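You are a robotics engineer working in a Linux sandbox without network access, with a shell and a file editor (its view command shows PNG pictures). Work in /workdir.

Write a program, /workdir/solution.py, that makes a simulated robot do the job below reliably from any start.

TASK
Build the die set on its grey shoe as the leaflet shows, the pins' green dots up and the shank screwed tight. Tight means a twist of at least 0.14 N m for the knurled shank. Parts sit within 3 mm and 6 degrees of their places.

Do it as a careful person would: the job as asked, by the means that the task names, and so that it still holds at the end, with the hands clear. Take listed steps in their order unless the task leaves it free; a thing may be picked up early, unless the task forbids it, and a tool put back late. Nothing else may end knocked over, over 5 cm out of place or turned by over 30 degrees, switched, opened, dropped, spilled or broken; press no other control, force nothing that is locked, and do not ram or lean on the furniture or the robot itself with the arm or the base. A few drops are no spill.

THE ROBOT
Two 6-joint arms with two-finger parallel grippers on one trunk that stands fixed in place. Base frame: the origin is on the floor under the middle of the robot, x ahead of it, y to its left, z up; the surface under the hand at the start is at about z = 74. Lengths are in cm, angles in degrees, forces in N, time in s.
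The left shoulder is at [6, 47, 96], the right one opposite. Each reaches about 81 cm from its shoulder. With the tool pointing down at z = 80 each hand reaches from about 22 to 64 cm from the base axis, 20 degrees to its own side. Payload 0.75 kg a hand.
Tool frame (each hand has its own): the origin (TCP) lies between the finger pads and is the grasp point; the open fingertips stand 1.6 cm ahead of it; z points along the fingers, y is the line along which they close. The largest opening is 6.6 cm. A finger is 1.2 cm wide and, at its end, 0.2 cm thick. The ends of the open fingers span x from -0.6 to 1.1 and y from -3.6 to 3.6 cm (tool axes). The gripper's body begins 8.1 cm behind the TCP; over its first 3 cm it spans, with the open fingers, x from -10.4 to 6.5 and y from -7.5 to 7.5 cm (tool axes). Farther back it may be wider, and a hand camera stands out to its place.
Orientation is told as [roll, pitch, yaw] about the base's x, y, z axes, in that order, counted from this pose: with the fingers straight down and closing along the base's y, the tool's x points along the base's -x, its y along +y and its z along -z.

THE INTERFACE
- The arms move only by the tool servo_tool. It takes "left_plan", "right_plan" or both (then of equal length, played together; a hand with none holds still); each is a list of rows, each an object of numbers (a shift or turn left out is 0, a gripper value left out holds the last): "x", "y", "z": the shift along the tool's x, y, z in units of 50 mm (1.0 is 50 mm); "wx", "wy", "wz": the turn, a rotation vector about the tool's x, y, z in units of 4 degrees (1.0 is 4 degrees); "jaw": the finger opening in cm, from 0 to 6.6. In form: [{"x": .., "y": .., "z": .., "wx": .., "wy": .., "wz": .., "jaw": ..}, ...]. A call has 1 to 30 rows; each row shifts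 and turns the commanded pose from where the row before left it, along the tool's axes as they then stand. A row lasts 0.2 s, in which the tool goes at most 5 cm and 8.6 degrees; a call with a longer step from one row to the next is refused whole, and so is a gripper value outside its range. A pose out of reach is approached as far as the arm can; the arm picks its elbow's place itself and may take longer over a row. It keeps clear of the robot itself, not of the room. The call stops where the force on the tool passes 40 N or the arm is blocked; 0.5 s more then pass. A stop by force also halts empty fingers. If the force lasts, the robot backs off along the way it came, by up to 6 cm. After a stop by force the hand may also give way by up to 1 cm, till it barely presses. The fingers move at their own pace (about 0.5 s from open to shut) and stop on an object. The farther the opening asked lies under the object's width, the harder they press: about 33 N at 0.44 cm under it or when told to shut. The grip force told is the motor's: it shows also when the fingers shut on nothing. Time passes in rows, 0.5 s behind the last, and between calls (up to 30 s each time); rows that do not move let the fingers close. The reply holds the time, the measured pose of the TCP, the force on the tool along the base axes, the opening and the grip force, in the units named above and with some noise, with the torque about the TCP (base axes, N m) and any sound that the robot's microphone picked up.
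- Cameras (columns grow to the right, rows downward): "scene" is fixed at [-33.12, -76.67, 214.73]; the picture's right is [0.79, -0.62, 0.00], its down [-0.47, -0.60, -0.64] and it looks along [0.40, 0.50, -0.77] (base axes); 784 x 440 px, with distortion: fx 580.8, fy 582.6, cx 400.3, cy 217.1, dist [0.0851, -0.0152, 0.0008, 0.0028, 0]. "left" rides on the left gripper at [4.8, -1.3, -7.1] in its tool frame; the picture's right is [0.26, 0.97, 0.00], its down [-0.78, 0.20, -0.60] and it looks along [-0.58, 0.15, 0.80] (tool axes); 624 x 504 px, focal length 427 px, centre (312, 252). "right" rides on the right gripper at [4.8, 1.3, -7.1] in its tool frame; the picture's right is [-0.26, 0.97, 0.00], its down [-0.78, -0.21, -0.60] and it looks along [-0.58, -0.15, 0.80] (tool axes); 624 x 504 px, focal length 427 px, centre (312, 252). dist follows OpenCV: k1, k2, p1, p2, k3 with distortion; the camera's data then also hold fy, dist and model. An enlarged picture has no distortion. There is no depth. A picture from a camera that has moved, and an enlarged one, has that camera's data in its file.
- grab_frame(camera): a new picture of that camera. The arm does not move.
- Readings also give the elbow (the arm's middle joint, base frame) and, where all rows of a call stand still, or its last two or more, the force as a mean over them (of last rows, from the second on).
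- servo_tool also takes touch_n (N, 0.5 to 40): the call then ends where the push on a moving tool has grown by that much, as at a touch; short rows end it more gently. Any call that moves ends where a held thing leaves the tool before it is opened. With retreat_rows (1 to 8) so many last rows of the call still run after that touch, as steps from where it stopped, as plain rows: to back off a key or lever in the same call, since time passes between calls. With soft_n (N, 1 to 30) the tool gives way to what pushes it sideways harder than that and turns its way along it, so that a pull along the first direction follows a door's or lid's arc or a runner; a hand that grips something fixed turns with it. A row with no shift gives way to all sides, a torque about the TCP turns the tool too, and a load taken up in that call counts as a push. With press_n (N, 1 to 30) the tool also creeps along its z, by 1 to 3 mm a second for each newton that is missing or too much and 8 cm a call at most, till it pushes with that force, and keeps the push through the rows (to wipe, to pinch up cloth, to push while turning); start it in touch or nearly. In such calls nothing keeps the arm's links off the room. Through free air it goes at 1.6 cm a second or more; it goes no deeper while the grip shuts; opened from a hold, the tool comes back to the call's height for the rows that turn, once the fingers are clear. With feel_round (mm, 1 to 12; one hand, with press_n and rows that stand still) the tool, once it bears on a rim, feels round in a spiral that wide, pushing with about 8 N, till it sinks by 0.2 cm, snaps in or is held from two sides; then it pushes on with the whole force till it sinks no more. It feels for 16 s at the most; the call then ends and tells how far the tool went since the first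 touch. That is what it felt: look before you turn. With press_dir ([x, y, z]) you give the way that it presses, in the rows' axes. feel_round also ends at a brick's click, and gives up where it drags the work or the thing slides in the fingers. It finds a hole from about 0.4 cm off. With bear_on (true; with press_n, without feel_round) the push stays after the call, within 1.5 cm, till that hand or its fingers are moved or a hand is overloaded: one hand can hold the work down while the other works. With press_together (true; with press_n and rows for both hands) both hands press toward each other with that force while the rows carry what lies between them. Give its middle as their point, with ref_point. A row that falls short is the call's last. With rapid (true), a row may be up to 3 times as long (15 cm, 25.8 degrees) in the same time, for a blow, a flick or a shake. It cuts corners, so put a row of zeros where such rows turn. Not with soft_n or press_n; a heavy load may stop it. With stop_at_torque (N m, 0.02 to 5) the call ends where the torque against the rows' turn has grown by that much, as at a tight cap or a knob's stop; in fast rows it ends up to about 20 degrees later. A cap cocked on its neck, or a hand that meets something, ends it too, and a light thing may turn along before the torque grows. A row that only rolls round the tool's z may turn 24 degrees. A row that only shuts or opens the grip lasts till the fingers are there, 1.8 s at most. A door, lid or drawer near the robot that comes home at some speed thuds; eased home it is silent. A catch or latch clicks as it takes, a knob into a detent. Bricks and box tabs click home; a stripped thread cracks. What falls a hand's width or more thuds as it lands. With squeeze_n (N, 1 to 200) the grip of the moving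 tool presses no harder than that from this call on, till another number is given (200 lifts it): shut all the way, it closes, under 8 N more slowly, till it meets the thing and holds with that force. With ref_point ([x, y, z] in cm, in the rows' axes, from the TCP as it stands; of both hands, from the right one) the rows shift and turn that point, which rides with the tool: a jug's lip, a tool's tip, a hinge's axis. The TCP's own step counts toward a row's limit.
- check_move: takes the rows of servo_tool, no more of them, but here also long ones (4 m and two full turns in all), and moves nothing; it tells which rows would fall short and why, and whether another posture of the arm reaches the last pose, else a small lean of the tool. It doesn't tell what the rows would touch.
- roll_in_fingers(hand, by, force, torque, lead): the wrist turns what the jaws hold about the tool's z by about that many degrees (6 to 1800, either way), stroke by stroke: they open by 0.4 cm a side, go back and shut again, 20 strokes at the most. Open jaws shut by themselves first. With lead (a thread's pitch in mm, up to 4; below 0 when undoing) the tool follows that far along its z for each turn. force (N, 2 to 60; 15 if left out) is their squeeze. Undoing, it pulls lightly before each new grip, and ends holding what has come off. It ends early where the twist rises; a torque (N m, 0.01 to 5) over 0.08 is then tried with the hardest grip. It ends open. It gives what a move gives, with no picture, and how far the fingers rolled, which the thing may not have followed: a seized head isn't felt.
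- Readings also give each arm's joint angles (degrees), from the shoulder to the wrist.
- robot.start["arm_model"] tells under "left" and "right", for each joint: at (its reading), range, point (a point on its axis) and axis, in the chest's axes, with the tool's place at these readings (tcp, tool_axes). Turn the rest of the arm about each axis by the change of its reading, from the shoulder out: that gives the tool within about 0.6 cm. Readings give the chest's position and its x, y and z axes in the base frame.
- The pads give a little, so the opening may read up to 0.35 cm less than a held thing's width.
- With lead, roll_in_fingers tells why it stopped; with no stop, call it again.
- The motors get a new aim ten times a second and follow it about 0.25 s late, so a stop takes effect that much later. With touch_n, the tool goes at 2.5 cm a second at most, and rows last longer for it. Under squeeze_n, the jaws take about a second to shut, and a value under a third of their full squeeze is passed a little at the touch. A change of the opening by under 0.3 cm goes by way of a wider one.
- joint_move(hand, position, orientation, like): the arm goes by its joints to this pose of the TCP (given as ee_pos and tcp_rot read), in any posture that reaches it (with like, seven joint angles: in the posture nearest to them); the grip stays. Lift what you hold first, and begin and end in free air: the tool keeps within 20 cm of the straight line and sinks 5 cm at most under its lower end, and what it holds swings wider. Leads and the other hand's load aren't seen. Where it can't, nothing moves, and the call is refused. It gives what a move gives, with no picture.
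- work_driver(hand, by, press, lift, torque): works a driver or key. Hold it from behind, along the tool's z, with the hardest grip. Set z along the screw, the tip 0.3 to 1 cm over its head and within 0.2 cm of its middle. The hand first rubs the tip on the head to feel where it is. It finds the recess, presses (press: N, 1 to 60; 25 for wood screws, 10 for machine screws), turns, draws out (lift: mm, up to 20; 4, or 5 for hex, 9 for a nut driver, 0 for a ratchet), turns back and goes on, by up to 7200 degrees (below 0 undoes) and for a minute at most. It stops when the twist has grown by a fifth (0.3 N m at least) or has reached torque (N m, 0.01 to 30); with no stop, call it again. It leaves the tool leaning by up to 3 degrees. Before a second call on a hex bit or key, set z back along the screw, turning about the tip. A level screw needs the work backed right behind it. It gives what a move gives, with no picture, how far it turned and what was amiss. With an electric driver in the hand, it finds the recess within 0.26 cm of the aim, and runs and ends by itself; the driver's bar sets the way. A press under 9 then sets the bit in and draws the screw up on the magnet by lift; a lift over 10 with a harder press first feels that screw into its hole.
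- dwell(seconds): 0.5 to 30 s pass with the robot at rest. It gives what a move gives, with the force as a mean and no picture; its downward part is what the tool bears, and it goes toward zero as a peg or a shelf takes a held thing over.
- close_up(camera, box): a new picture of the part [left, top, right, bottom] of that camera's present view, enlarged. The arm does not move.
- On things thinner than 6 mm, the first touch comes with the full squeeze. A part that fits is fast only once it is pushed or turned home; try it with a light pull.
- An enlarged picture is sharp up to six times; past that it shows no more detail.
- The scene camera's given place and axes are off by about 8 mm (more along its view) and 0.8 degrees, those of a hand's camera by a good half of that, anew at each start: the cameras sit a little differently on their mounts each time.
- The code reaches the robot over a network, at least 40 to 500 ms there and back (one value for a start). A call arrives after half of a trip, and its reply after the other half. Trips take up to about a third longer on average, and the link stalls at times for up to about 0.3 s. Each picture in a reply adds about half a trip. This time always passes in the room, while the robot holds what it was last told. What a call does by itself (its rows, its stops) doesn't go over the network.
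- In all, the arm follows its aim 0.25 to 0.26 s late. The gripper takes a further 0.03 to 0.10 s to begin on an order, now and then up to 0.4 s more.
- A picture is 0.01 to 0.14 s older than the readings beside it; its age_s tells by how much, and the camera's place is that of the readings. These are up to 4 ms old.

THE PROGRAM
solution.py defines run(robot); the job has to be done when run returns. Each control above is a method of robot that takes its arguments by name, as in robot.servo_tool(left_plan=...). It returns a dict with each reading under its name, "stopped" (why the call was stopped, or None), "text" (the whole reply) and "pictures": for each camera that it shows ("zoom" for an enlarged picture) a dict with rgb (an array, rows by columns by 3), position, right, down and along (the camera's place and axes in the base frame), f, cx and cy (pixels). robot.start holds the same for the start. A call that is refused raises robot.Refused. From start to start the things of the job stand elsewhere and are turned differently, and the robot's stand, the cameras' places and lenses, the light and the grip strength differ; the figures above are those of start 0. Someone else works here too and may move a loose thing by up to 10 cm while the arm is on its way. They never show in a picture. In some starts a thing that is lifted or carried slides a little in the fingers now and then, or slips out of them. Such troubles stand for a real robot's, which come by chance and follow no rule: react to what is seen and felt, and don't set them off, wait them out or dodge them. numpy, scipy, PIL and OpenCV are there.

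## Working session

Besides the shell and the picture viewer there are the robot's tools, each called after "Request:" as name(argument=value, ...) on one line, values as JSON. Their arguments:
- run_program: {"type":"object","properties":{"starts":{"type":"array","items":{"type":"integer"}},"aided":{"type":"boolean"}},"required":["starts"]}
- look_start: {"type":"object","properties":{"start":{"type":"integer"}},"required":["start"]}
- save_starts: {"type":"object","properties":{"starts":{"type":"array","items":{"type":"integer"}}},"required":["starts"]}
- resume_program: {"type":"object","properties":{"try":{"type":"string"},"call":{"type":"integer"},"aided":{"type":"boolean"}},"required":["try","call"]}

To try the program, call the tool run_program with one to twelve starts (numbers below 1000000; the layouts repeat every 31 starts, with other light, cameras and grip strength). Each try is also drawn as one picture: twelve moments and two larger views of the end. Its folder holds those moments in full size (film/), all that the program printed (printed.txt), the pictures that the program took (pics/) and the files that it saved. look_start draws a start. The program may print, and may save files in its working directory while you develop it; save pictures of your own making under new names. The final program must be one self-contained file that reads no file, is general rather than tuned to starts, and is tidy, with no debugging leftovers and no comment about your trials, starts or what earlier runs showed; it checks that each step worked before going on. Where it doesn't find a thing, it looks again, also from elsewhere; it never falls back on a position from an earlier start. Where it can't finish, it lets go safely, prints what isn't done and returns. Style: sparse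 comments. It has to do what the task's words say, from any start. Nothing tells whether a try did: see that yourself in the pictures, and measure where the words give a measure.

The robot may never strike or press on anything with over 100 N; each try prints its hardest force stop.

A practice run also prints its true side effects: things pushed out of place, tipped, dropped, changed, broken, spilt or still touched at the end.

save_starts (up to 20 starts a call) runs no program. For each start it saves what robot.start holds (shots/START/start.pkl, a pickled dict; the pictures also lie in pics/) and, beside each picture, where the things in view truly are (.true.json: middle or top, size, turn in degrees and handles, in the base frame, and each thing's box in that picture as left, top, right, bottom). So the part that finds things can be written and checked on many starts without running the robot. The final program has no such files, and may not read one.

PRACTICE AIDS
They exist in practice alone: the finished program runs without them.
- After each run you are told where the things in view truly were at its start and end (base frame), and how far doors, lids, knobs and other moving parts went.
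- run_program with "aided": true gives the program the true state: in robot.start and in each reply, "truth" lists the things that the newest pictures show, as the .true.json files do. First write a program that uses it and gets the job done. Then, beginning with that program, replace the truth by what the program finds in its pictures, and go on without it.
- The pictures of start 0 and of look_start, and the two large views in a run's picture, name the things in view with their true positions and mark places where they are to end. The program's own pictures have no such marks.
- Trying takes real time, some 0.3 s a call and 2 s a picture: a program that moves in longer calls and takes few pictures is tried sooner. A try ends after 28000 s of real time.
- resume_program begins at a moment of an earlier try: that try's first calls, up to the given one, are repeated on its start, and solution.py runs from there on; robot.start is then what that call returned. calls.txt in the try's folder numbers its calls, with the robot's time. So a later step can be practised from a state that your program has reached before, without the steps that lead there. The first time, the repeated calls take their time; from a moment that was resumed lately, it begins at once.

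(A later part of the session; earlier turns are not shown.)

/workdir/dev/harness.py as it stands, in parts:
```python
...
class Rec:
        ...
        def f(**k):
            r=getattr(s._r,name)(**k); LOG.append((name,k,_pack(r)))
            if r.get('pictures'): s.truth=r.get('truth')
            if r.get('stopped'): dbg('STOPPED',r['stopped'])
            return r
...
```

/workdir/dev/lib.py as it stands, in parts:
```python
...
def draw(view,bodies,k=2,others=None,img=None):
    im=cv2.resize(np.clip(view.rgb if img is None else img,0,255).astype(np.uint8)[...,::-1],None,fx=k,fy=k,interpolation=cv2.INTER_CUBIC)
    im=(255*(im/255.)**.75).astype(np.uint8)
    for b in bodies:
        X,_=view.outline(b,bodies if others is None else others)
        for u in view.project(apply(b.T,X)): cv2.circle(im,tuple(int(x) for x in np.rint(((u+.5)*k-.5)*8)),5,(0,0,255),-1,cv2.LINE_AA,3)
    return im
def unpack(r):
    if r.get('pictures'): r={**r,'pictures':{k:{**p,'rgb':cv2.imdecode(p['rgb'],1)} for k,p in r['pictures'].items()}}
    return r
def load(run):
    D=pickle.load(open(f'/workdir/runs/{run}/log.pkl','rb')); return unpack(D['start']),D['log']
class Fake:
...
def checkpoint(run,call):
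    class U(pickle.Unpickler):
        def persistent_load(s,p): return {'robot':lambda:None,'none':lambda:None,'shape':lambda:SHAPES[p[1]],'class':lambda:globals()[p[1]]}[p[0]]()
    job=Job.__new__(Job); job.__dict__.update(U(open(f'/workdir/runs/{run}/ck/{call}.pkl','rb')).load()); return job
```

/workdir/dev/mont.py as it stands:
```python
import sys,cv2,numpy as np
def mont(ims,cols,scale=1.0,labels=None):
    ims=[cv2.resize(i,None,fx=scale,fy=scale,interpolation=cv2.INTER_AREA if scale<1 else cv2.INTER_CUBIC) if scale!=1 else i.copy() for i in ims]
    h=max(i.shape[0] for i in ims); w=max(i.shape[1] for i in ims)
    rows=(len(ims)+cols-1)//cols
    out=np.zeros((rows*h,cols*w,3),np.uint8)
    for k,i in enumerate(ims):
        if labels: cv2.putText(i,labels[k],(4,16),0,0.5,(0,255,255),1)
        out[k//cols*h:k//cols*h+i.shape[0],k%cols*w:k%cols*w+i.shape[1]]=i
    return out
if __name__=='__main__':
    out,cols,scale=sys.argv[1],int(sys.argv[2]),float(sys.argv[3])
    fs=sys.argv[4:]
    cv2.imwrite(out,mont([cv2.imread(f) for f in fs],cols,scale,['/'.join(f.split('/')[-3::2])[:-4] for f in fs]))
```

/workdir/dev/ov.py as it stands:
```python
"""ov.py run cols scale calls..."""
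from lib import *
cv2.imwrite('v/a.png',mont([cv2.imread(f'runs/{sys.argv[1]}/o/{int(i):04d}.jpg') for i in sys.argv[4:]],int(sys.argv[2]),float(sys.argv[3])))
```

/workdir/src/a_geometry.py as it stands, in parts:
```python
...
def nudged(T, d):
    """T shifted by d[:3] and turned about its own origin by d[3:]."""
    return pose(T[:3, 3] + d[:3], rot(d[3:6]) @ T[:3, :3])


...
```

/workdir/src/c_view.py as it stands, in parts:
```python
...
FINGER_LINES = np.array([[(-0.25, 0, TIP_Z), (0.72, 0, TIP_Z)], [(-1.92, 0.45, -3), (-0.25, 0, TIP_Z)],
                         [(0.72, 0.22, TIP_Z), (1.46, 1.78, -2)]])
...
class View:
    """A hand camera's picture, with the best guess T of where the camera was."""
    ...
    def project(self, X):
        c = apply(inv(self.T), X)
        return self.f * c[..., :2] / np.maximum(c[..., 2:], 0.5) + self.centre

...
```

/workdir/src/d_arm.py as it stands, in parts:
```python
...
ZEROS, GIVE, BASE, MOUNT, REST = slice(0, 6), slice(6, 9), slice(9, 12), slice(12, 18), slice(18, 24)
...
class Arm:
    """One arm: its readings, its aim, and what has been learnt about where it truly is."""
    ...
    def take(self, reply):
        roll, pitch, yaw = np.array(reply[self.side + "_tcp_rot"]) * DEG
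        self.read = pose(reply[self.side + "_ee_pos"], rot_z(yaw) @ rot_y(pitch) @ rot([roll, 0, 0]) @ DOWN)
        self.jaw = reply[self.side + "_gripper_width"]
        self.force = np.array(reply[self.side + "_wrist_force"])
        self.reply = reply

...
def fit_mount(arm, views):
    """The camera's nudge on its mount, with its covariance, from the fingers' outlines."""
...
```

```bash
cd /workdir; dev/s 030 "twist" 9; echo; sed -n '17,48p' runs/030_start180/dbg.txt | sed -E 's/([0-9]\.[0-9]{2})[0-9]+/\1/g' | cut -c1-170
```

```text
## 030_start177 [529]  screwed ([46.8, 10.6, 83.2], [80.7, 85.6], 0, -126.0)
[525] twist [0. 0.2 0.26 0.25] 0.02 3.53
## 030_start178 [1564] TROUBLE there is no room to put the plate down
[52] SLID button [0.1 -0.2 0.13 0.82 0.42 0.] 0.78
[52] strained 0.1 [('holder', 0.57, 0.43)]
[89] home 2 0.11 0.98 6.5 ([46.8, 10.5, 76.6], [75.6, 77.7], 1, -57.0)
[170] STOPPED stopped in row 3 (left hand): the force on the tool passed its limit at 40 N (the readings are from after the stop);
[261] home 4 0.07 0.23 8.5 ([46.8, 4.9, 78.1], [74.5, 81.7], 0, -106.0)
[367] TROUBLE the pin does not go in
[476] home 7 0.04 0.78 7.1 ([46.8, 16.1, 78.1], [74.5, 81.7], 1, 134.0)
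[552] SLID spring [0.03 -0.04 0.07 -13.84 -11.2 -0.07] 1.09
[552] TROUBLE the spring has slid in the fingers
## 030_start180 [325] TROUBLE the button is not where it was
[39] TROUBLE the button is not where it was
[55] TROUBLE the button is not where it was
[73] TROUBLE the button is not where it was
[98] TROUBLE the fingers did not close on the button
[162] TROUBLE the button is not where it was
[191] TROUBLE the fingers did not close on the button
[212] TROUBLE the fingers did not close on the button
[233] TROUBLE the button is not where it was
[245] TROUBLE the button is not where it was
## 030_start182 [633]  screwed ([46.8, 10.5, 83.2], [80.7, 85.6], 0, -52.0)
[171] home 1 0.08 0.59 4.1 ([46.8, 4.8, 78.1], [74.5, 81.8], 1, 101.0)
[218] TROUBLE the spring is not where it was
[338] home 1 0.17 0.78 8.9 ([46.9, 4.8, 79.7], [78.7, 80.7], 0, -63.0)
[629] twist [0. 0.17 0.14 0.22 0.27 0.27] -0.00 3.49
## 030_start183 [564]  screwed ([46.8, 10.5, 83.2], [80.7, 85.6], 0, 104.0)
[190] home 3 0.05 0.79 7.1 ([46.8, 4.9, 78.1], [74.5, 81.7], 1, 52.0)
[560] twist [0. 0.04 0.22 0.21 0.23] 0.03 3.51
## 030_start184 [584]  screwed ([41.8, 15.5, 83.2], [80.7, 85.6], 0, -127.0)
[25] strained 0.1 [('shoe', 0.71, 0.35)]
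[25] strained 0.3 [('shoe', 0.71, 0.43)]
[37] strained 0.1 [('shoe', 0.9, 0.11)]
[71] SLID post [0.01 -0.03 0.25 -0.99 -0.29 0.] 0.85
[130] home 1 -0.02 0.29 7.2 ([41.8, 9.9, 78.1], [74.5, 81.7], 1, -176.0)
[168] home 1 0.05 0.36 6.0 ([41.8, 21.1, 78.1], [74.5, 81.7], 0, -94.0)
[244] home 1 0.12 1.87 8.8 ([41.8, 21.1, 77.7], [76.5, 78.8], 2, -25.0)
[580] twist [0. 0.06 0.11 0.14 0.14 0.1 0.03 0.14 0.17 0.2 0.22] 0.03 3.43
## 030_start185 [499]  screwed ([41.8, 15.5, 83.2], [80.7, 85.6], 0, 9.0)
[425] strained 0.1 [('shoe', 0.81, 0.51)]
[495] twist [0. 0.15 0.19 0.18 0.26 0.27 0.27] -0.00 3.52

[22] PIC left 2.7s spring:0.44/0.95 bush:0.79/0.80 bush:0.78/0.70 pin:0.51/0.75 | absent []
[22] PIC left 2.1s shoe:0.89/0.90 bush:0.85/0.90 bush:0.80/0.81 | absent []
[22] PIC left 1.0s shoe:0.70/0.80 spring:0.88/0.96 bush:0.80/0.82 pin:0.58/0.80 holder:0.81/0.88 | absent []
[22] PIC left 1.9s shoe:0.87/0.86 spring:0.85/0.98 bush:0.81/0.63 shank:0.73/0.84 punch:0.63/0.83 pin:0.71/0.86 | absent []
[22] PIC right 0.9s plate:0.85/0.90 punch:0.57/0.74 holder:0.78/0.96 | absent []
[22] PIC right 0.7s plate:0.91/0.88 punch:0.56/0.71 | absent []
[22] PIC right 1.0s holder:0.98/1.00 plate:0.89/0.89 punch:0.63/0.76 pin:0.64/0.84 post:0.91/0.82 button:0.91/0.92 | absent []
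[22] PIC right 1.0s holder:0.90/0.98 plate:0.84/0.93 shoe:0.91/0.90 shank:0.75/0.63 punch:0.61/0.86 pin:0.70/0.93 post:0.91/0.83 button:0.89/0.92 | absent []
[24] PIC right 0.5s plate:0.78/0.67 | absent []
[26] PIC right 0.6s plate:0.88/0.75 punch:0.62/0.89 pin:0.69/0.85 shoe:0.97/1.00 | absent []
[29] PIC left 0.4s bush:0.90/0.96 bush:0.80/0.85 shoe:0.84/0.88 | absent []
[31] PIC left 0.6s bush:0.86/0.74 bush:0.83/0.83 | absent []
[34] PIC right 0.5s plate:0.78/0.91 holder:0.91/0.99 post:0.93/0.83 | absent []
[36] PIC right 1.6s shoe:0.88/0.84 holder:0.94/0.98 plate:0.84/0.89 spring:0.93/0.96 spring:0.88/0.97 shank:0.71/0.85 post:0.92/0.83 button:0.88/0.89 | absent []
[36] ===== button left 0  0.0 [31.45 -0.43] 0 -> [41.83 15.23 75.59] 0 0
[39] PIC left 0.6s holder:0.71/0.93 plate:0.76/0.96 button:0.48/0.41 shoe:0.78/0.96 | absent []
[39] TROUBLE the button is not where it was
[41] PIC left 0.9s holder:0.85/0.97 plate:0.78/0.91 shoe:0.84/0.87 post:0.92/0.61 button:0.80/0.92 | absent []
[43] PIC left 0.3s plate:0.74/0.86 holder:0.88/0.99 shoe:0.93/0.98 punch:0.57/0.71 | absent []
[43]  examine button [30.91 -0.14 79.24] 20.55 0.63 ([31.5, -0.2, 78.1], [77.1, 79.1], 0, -93.0)
[45] PIC left 0.2s holder:0.82/0.97 post:0.93/0.65 plate:0.81/0.84 | absent []
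[45]  examine button [31.42 -0.2  79.24] 59.21 0.80 ([31.5, -0.2, 78.1], [77.1, 79.1], 0, -93.0)
[47] PIC left 0.5s holder:0.73/0.97 plate:0.72/0.86 post:0.92/0.69 shoe:0.80/0.67 | absent []
[47]  examine button [30.86 -0.1  79.35] 24.41 0.83 ([31.5, -0.2, 78.1], [77.1, 79.1], 0, -93.0)
[49] PIC left 0.4s holder:0.90/0.99 plate:0.79/0.85 shank:0.80/0.91 punch:0.51/0.78 pin:0.75/0.89 post:0.95/0.94 shoe:0.92/0.92 | absent []
[49]  examine button [30.98 -0.74 79.27] 21.26 0.75 ([31.5, -0.2, 78.1], [77.1, 79.1], 0, -93.0)
[51] PIC left 0.4s holder:0.87/0.95 post:0.91/0.89 | absent []
[51]  examine button [31.74 -0.09 79.39] 22.77 0.71 ([31.5, -0.2, 78.1], [77.1, 79.1], 0, -93.0)
[51] ===== button left -12  0.0 [31.74 -0.09] 23 -> [41.8  15.24 75.59] 0 17
[53] PIC left 0.4s holder:0.81/0.95 post:0.89/0.77 button:0.55/0.58 plate:0.78/0.89 | absent []
[55] PIC left 0.2s holder:0.83/0.97 post:0.89/0.80 button:0.49/0.39 plate:0.80/0.79 | absent []
[55] TROUBLE the button is not where it was
```

```bash
cd /workdir; cat dev/oc.py | head -12; python3 dev/ov.py 030_start180 3 0.6 39 43 45 47 53 55
```

```text
"""oc.py run cols x0 y0 x1 y1 calls...: crops of overlays"""
from lib import *
a=list(map(int,sys.argv[2:])); ims=[]
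for i in a[5:]:
    im=cv2.imread(f'runs/{sys.argv[1]}/o/{i:04d}.jpg')[a[2]:a[4],a[1]:a[3]].copy(); cv2.putText(im,str(i),(5,22),0,.7,(0,255,255),2); ims.append(im)
cv2.imwrite('v/a.png',mont(ims,a[0],float(os.environ.get('S',1))))
```

View /workdir/v/a.png

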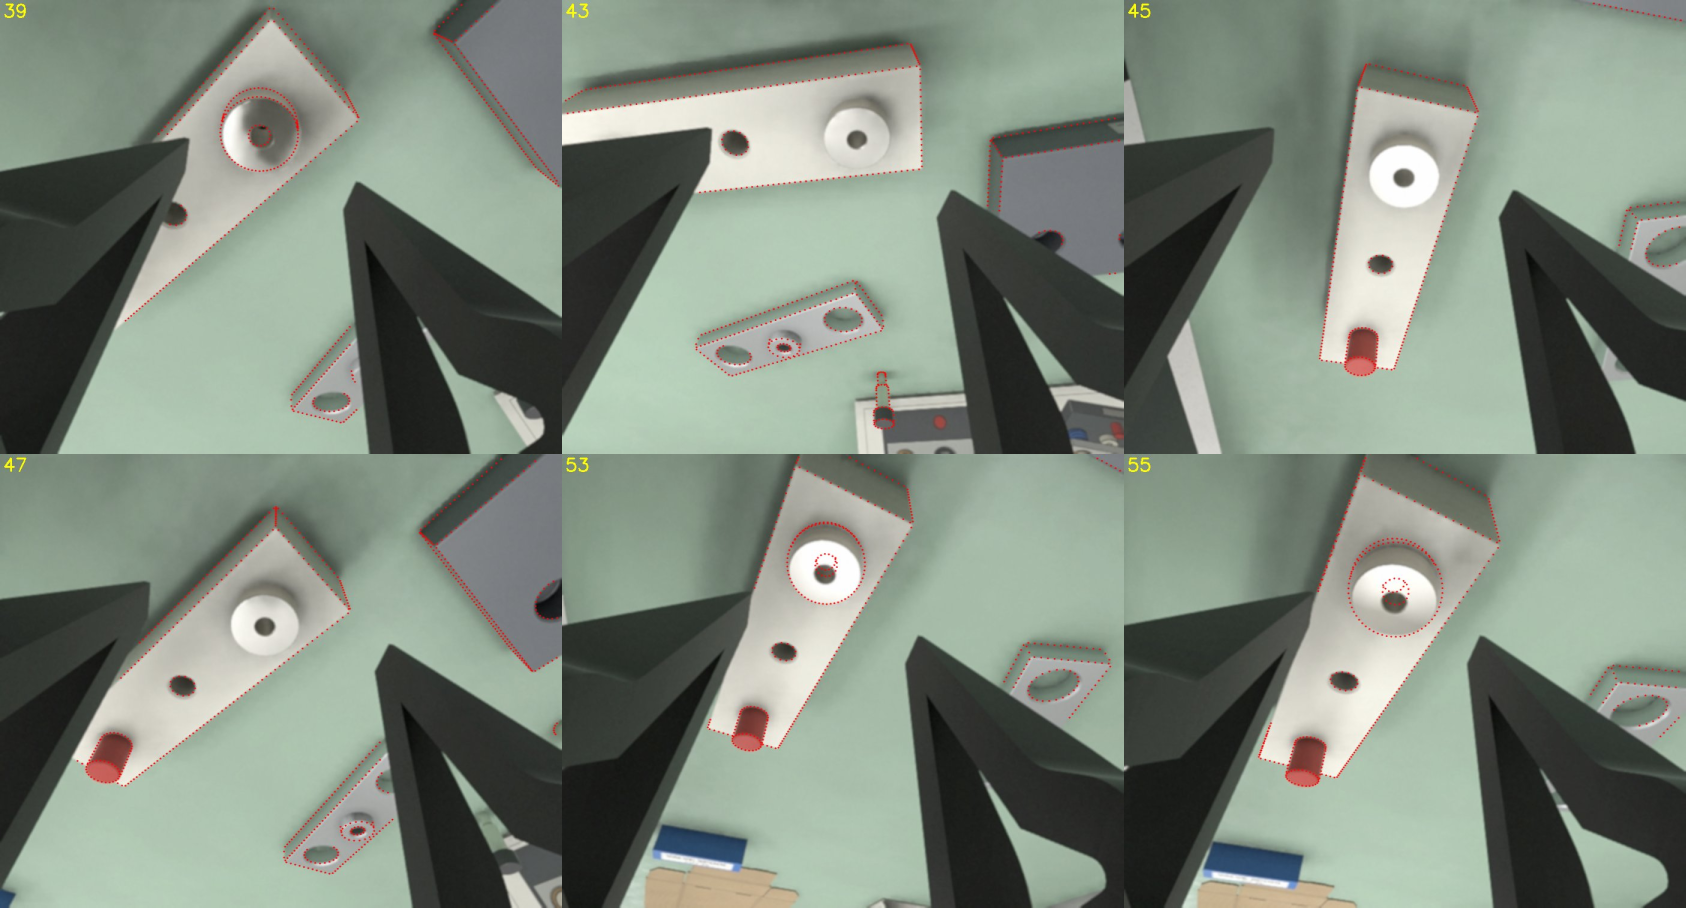

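```bash
cd /workdir; awk -F'[][]' '$2>=128 && $2<=205' runs/030_start178/dbg.txt | sed -E 's/([0-9]\.[0-9]{2})[0-9]+/\1/g' | cut -c1-140 | head -50; grep -E "=====|TROUBLE|SLID|home" runs/030_start178/dbg.txt | sed -E 's/([0-9]\.[0-9]{2})[0-9]+/\1/g' | cut -c1-110 | sed -n '10,52p'
```

```text
[129] PIC left 0.3s bush:0.89/0.73 pin:0.78/0.95 post:0.89/0.99 | absent []
[137] PIC left 0.6s bush:0.89/0.72 pin:0.82/0.96 post:0.74/0.95 plate:0.94/0.98 shoe:0.81/1.00 holder:0.82/0.99 | absent []
[139] PIC left 0.2s shoe:0.89/0.91 bush:0.87/0.82 post:0.73/0.95 | absent []
[142] PIC left 0.1s shoe:0.90/0.99 post:0.62/0.93 | absent []
[144]  entry [0.14 0.07 1.43] [0.16 0.13] -0.7
[145]   sink 0 None [0.17 0.02 1.05] [0.16 0.13] 2.9
[146]   sink 1.5 None [ 0.22 -0.07  0.65] [0.16 0.13] 3.2
[147]   sink 0 0.0 [ 0.22 -0.06  0.21] [-0.34 -0.21] 0.7
[148]   sink 0 0.0 [ 0.23 -0.03  0.1 ] [-0.42 -0.26] 5.5
[149]   sink 2.0 None [ 0.23 -0.03  0.09] [-0.42 -0.26] 8.3
[150] PIC left 0.2s shoe:0.92/1.00 post:0.63/0.93 | absent []
[150]  home 0 0.16 0.14 8.3 ([42.0, 10.5, 77.1], [75.4, 78.7], 1, -61.0)
[154] PIC left 0.3s shoe:0.90/0.98 bush:0.91/0.64 pin:0.85/1.00 post:0.89/0.85 button:0.71/0.92 | absent []
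[154]  sits True [-0.06 -0.    0.08] 0.2 1.18 ([42.0, 10.5, 77.1], [75.4, 78.7], 0, -61.0)
[154] ===== pin left 32  0.0 [59.07  1.45] 0 -> [51. 24. 74.] 0 22
[156] PIC left 0.1s pin:0.91/0.99 | absent []
[159] PIC left 0.3s pin:0.72/0.87 | absent []
[169] PIC left 0.1s pin:0.75/0.97 | absent []
[170] STOPPED stopped in row 3 (left hand): the force on the tool passed its limit at 40 N (the readings are from after the stop); the comma
[172] PIC left 0.4s spring:0.94/0.98 pin:0.86/1.00 | absent []
[175] PIC left 0.2s spring:0.94/0.98 pin:0.73/0.91 shoe:0.92/1.00 | absent []
[176]   sink 0 0.0 [ 0.08 -0.05  0.07] [ 0.11 -0.32] 6.0
[177]   sink 2.0 None [ 0.14 -0.1   0.08] [-0.03 -0.03] 4.7
[178] PIC left 0.1s spring:0.95/0.98 pin:0.63/0.94 | absent []
[178]  home 0 0.08 0.22 4.7 ([50.9, 24.9, 77.6], [74.0, 81.2], 1, 144.0)
[182] PIC left 0.2s spring:0.94/0.98 pin:0.90/0.98 | absent []
[182] ===== pin left 8  0.0 [37.41 -6.12] 0 -> [46.86  4.06 74.48] 0 12
[184] PIC left 0.7s plate:0.78/0.87 shank:0.87/0.86 pin:0.70/0.93 holder:0.91/1.00 shoe:0.83/0.95 | absent []
[186] PIC left 0.5s plate:0.82/0.90 shank:0.90/0.97 pin:0.66/0.92 shoe:0.88/1.00 holder:0.92/0.98 | absent []
[192] PIC left 0.2s plate:0.82/0.86 shank:0.88/0.97 pin:0.71/0.98 | absent []
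[194] PIC left 0.2s shank:0.86/0.94 pin:0.64/0.94 shoe:0.80/1.00 | absent []
[198] PIC left 0.5s shank:0.96/0.97 pin:0.63/0.98 button:0.96/0.41 shoe:0.84/1.00 | absent []
[204]  entry [0.1  0.04 2.3 ] [-0.   0.1] -1.1
[205]   sink 0 None [0.14 0.06 2.07] [-0.16 -0.02] 4.8
[182] ===== pin left 8  0.0 [37.41 -6.12] 0 -> [46.86  4.06 74.48] 0 12
[261]  home 4 0.07 0.23 8.5 ([46.8, 4.9, 78.1], [74.5, 81.7], 0, -106.0)
[265] ===== pin left 0  0.0 [51.47 23.83] 0 -> [47.   15.21 74.49] 0 1
[367] TROUBLE the pin does not go in
[376]  home 0 0.02 0.19 8.3 ([46.9, 23.0, 77.6], [74.0, 81.2], 0, 144.0)
[380] ===== pin left 0  0.0 [47.22 22.15] 0 -> [46.95 15.22 74.49] 0 0
[476]  home 7 0.04 0.78 7.1 ([46.8, 16.1, 78.1], [74.5, 81.7], 1, 134.0)
[480] ===== spring left 4  0.0 [55.99 30.36] 0 -> [46.86  4.02 76.48] 0 5
[552]  SLID spring [  0.03  -0.04   0.07 -13.84 -11.2   -0.07] 1.09
[552] TROUBLE the spring has slid in the fingers
[562]  home 0 -0.05 0.14 10.8 ([35.1, 11.1, 75.1], [74.0, 76.2], 0, 57.0)
[572] ===== spring left 4  0.0 [55.65 41.89] 0 -> [46.9   4.02 76.48] 0 5
[645]  home 4 0.10 1.47 0.6 ([46.8, 5.0, 77.7], [76.5, 78.9], 4, -62.0)
[649] ===== spring left 0  0.0 [35.27 10.39] 0 -> [47.   15.2  76.49] 0 1
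[695]  home 2 -0.05 0.58 8.9 ([46.8, 16.2, 77.6], [76.5, 78.7], 0, 65.0)
[699] ===== bush left 4  0.0 [33.62  3.2 ] 0 -> [46.87  4.   78.68] 0 5
[706] TROUBLE the bush is not where it was
[712] ===== bush left 4  0.0 [36.66 10.91] 0 -> [46.88  4.01 78.68] 0 5
[765]  home 2 0.12 0.39 13.7 ([46.7, 5.0, 79.7], [78.7, 80.7], 0, 97.0)
[769] ===== bush left 0  0.0 [44.51 36.55] 0 -> [46.97 15.2  78.69] 0 1
[819]  home 2 0.13 1.20 6.5 ([46.7, 16.2, 79.8], [78.6, 80.9], 3, 87.0)
[823] ===== plate right 0  0.0 [ 49.58 -26.52] 0 -> [33.  0. 74.] 0 15
[843]  home 0 0.03 0.38 10.1 ([33.0, 0.6, 75.2], [74.0, 76.3], 0, 121.0)
[847] ===== plate left 0  0.0 [32.81 -0.13] 0 -> [46.86  9.59 79.23] 0 6
[913]  home 2 1.27 0.64 6.2 ([47.0, 10.8, 81.8], [80.7, 83.0], 0, 90.0)
[1004]  home 7 1.26 0.79 0.5 ([47.0, 10.8, 81.8], [80.7, 83.0], 0, 90.0)
[1007] TROUBLE the plate does not go in
[1014]  SLID plate [ 0.    0.01  0.1  -8.62  0.23  0.07] 0.99
[1018]  home 0 0.09 0.71 20.2 ([47.0, 26.8, 76.4], [74.0, 78.8], 9, -90.0)
[1030] ===== plate left -4  0.0 [47.2  25.96] 9 -> [46.89  9.58 79.23] 0 19
[1201] TROUBLE the plate does not go in
[1210]  home 0 -0.04 0.15 1.5 ([47.0, 27.1, 75.2], [74.0, 76.4], 1, 1.0)
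[1214] ===== plate left 0  0.0 [47.2  25.92] 0 -> [46.82  9.54 79.23] 0 9
[1384] TROUBLE the plate does not go in
[1390]  SLID plate [ 0.01  0.    0.08 -8.65  0.11  0.26] 0.98
[1396]  home 0 0.19 0.26 19.6 ([47.3, 27.0, 76.4], [74.0, 78.8], 9, 90.0)
[1408] ===== plate left -4  0.0 [47.37 26.13] 9 -> [46.84  9.55 79.23] 0 19
[1498]  home 4 1.29 0.49 6.8 ([47.0, 10.9, 81.8], [80.7, 83.0], 0, 90.0)
[1550]  SLID plate [-0.   -0.08  0.88 -0.11 -0.11 -0.01] 0.86
[1564] TROUBLE the plate does not go in
[1564] TROUBLE there is no room to put the plate down
[1564] TROUBLE there is no room to put the plate down
[1564] TROUBLE there is no room to put the plate down
```

```bash
cd /workdir; cat > dev/mnt.py <<'E'
"""mnt.py runglob [draw]: mount fit vs. the filter's later estimate"""
from lib import *
ims=[]
for run in sorted(sum((glob.glob(f'/workdir/runs/{g}') for g in sys.argv[1].split(',')),[])):
    name=os.path.basename(run); st,L=load(name)
    last=max(int(f[:-4]) for f in os.listdir(run+'/ck')); J=checkpoint(name,last)
    for a,side in enumerate(('left','right')):
        arm=Arm(Fake(st),side); V=[]
        for n,k,r in L[:22]:
            if n=='servo_tool': arm.take(r)
            elif k.get('camera')==side: V.append(View(unpack(r)['pictures'][side],arm.nominal,arm.jaw))
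        d,C=fit_mount(arm,V[1:3]); u=np.r_[1,1,1,[57.3]*3]
        print(name[-3:],side[0],np.round(d*u,2),'later',np.round((J.arms[a].errors[MOUNT]-d)*u,2),[round(v.jaw,2) for v in V[1:3]],round(V[0].f))
        if len(sys.argv)>2:
          for v in V[1:3]:
            v.T=nudged(arm.nominal,d); im=draw(v,[],1.4)
            for s in (1,-1):
                X=(np.vstack([p+(q-p)*np.linspace(0,1,14)[:,None] for p,q in FINGER_LINES])+[0,v.jaw/2,0])*[1,s,1]
                for p in v.project(X): cv2.circle(im,tuple(int(x) for x in np.rint(((p+.5)*1.4-.5)*8)),10,(0,0,255),-1,cv2.LINE_AA,3)
            ims.append(im)
if ims: cv2.imwrite('/workdir/v/a.png',mont(ims[:2],2,1))
E
python3 dev/mnt.py '030*'; python3 dev/mnt.py '030*178' 1 >/dev/null
```

```text
177 l [ 0.26  0.13 -0.15 -0.12 -0.26 -0.52] later [ 0.02 -0.03  0.01 -0.12 -0.17 -0.09] [6.59, 3.49] 427
177 r [-0.05 -0.18  0.99 -0.06  0.2  -0.31] later [ 0.   -0.01 -0.   -0.06  0.02 -0.05] [6.59, 3.49] 427
178 l [-0.41  0.44 -0.36 -0.14 -0.12  0.17] later [ 0.   -0.01  0.01 -0.07 -0.06 -0.04] [6.6, 3.5] 427
178 r [-0.67 -0.33  0.28 -0.26  0.18  0.54] later [-0.   -0.01 -0.01 -0.04  0.05 -0.03] [6.6, 3.5] 427
180 l [ 0.49  0.12 -0.62  0.04  0.18 -0.86] later [ 0.01  0.02 -0.04  0.06  0.09  0.09] [6.61, 3.5] 427
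180 r [ 0.06 -0.45  0.41 -0.29  0.57 -0.12] later [ 0.    0.01 -0.    0.06 -0.01  0.04] [6.61, 3.5] 427
182 l [-0.14 -0.05 -0.29  0.04 -0.14 -0.51] later [ 0.01  0.    0.   -0.   -0.05  0.01] [6.59, 3.51] 427
182 r [ 0.11  0.27 -0.69 -0.25 -0.01  0.41] later [-0.   -0.01 -0.01 -0.05  0.05 -0.03] [6.59, 3.51] 427
183 l [ 0.08 -0.32  0.02 -0.14 -0.08 -0.46] later [ 0.02 -0.    0.01 -0.01 -0.12  0.  ] [6.6, 3.5] 427
183 r [-0.15  0.26 -0.93  0.41 -0.15  0.23] later [-0.    0.01  0.    0.06  0.02  0.04] [6.6, 3.5] 427
184 l [ 0.23 -0.2  -0.61  0.09  0.13  0.13] later [ 0.02  0.03  0.    0.14 -0.11  0.1 ] [6.6, 3.5] 427
184 r [-0.58  0.01  0.49  0.18  0.35  0.44] later [ 0.   -0.   -0.   -0.02 -0.   -0.02] [6.6, 3.5] 427
185 l [0.14 0.72 0.45 0.14 0.1  0.24] later [-0.01  0.03 -0.02  0.16  0.13  0.13] [6.59, 3.5] 427
185 r [-0.38  0.23 -0.26  0.24  0.04  0.37] later [-0.    0.01  0.    0.07  0.02  0.04] [6.59, 3.5] 427
```

View /workdir/v/a.png

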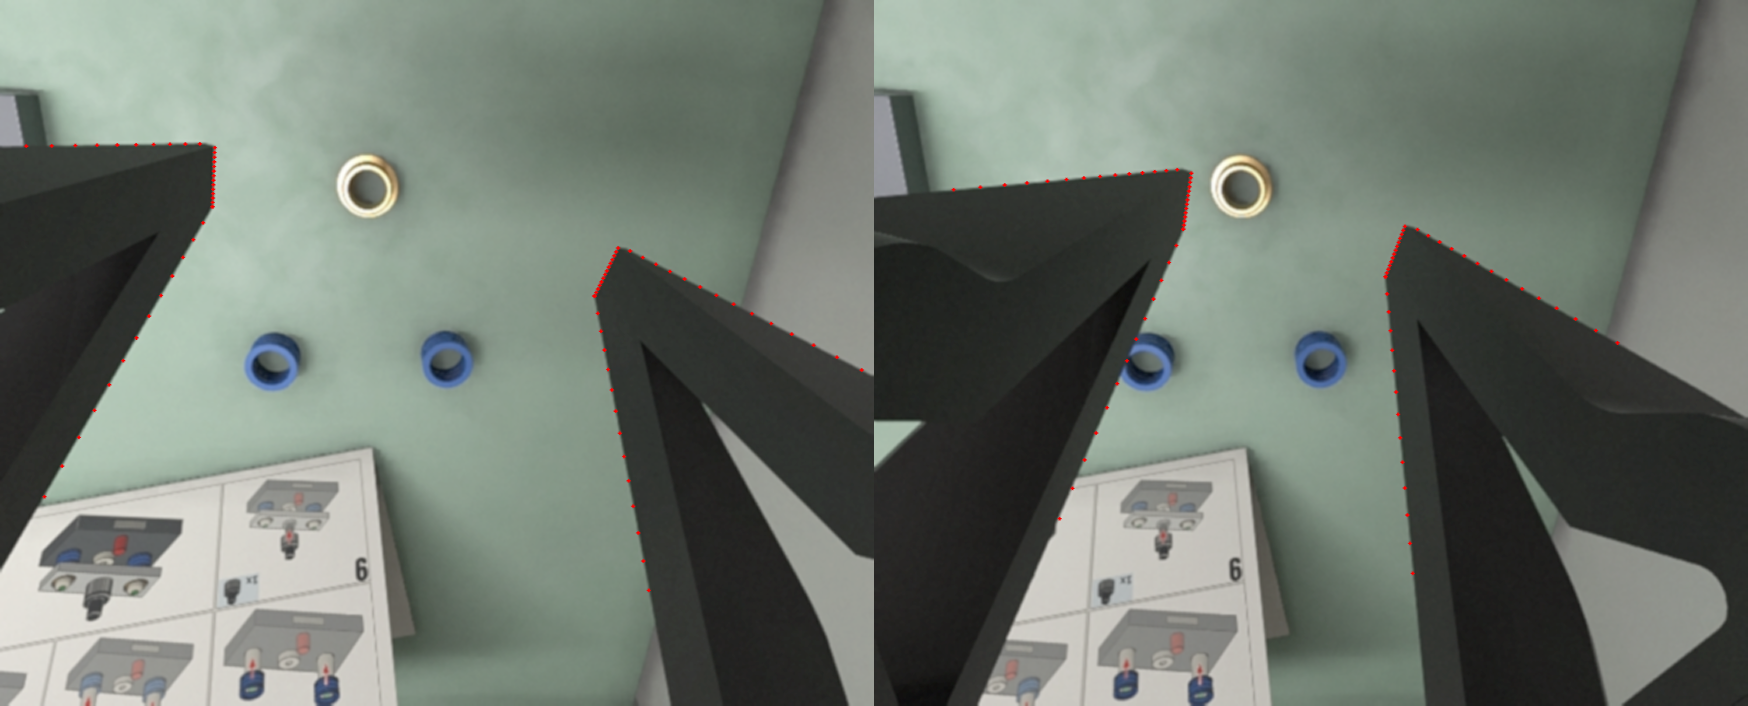

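```bash
cd /workdir; wc -l src/*; ls runs | tail -20
```

```text
   98 src/a_geometry.py
  184 src/b_shapes.py
  214 src/c_view.py
  242 src/d_arm.py
  502 src/e_map.py
  199 src/f_plan.py
  452 src/g_job.py
 1891 total
026_start138
027_start140
027_start141
027_start142
027_start143
028_start143
029_start155
029_start157
029_start160
029_start161
029_start168
029_start175
029_start176
030_start177
030_start178
030_start180
030_start182
030_start183
030_start184
030_start185
```

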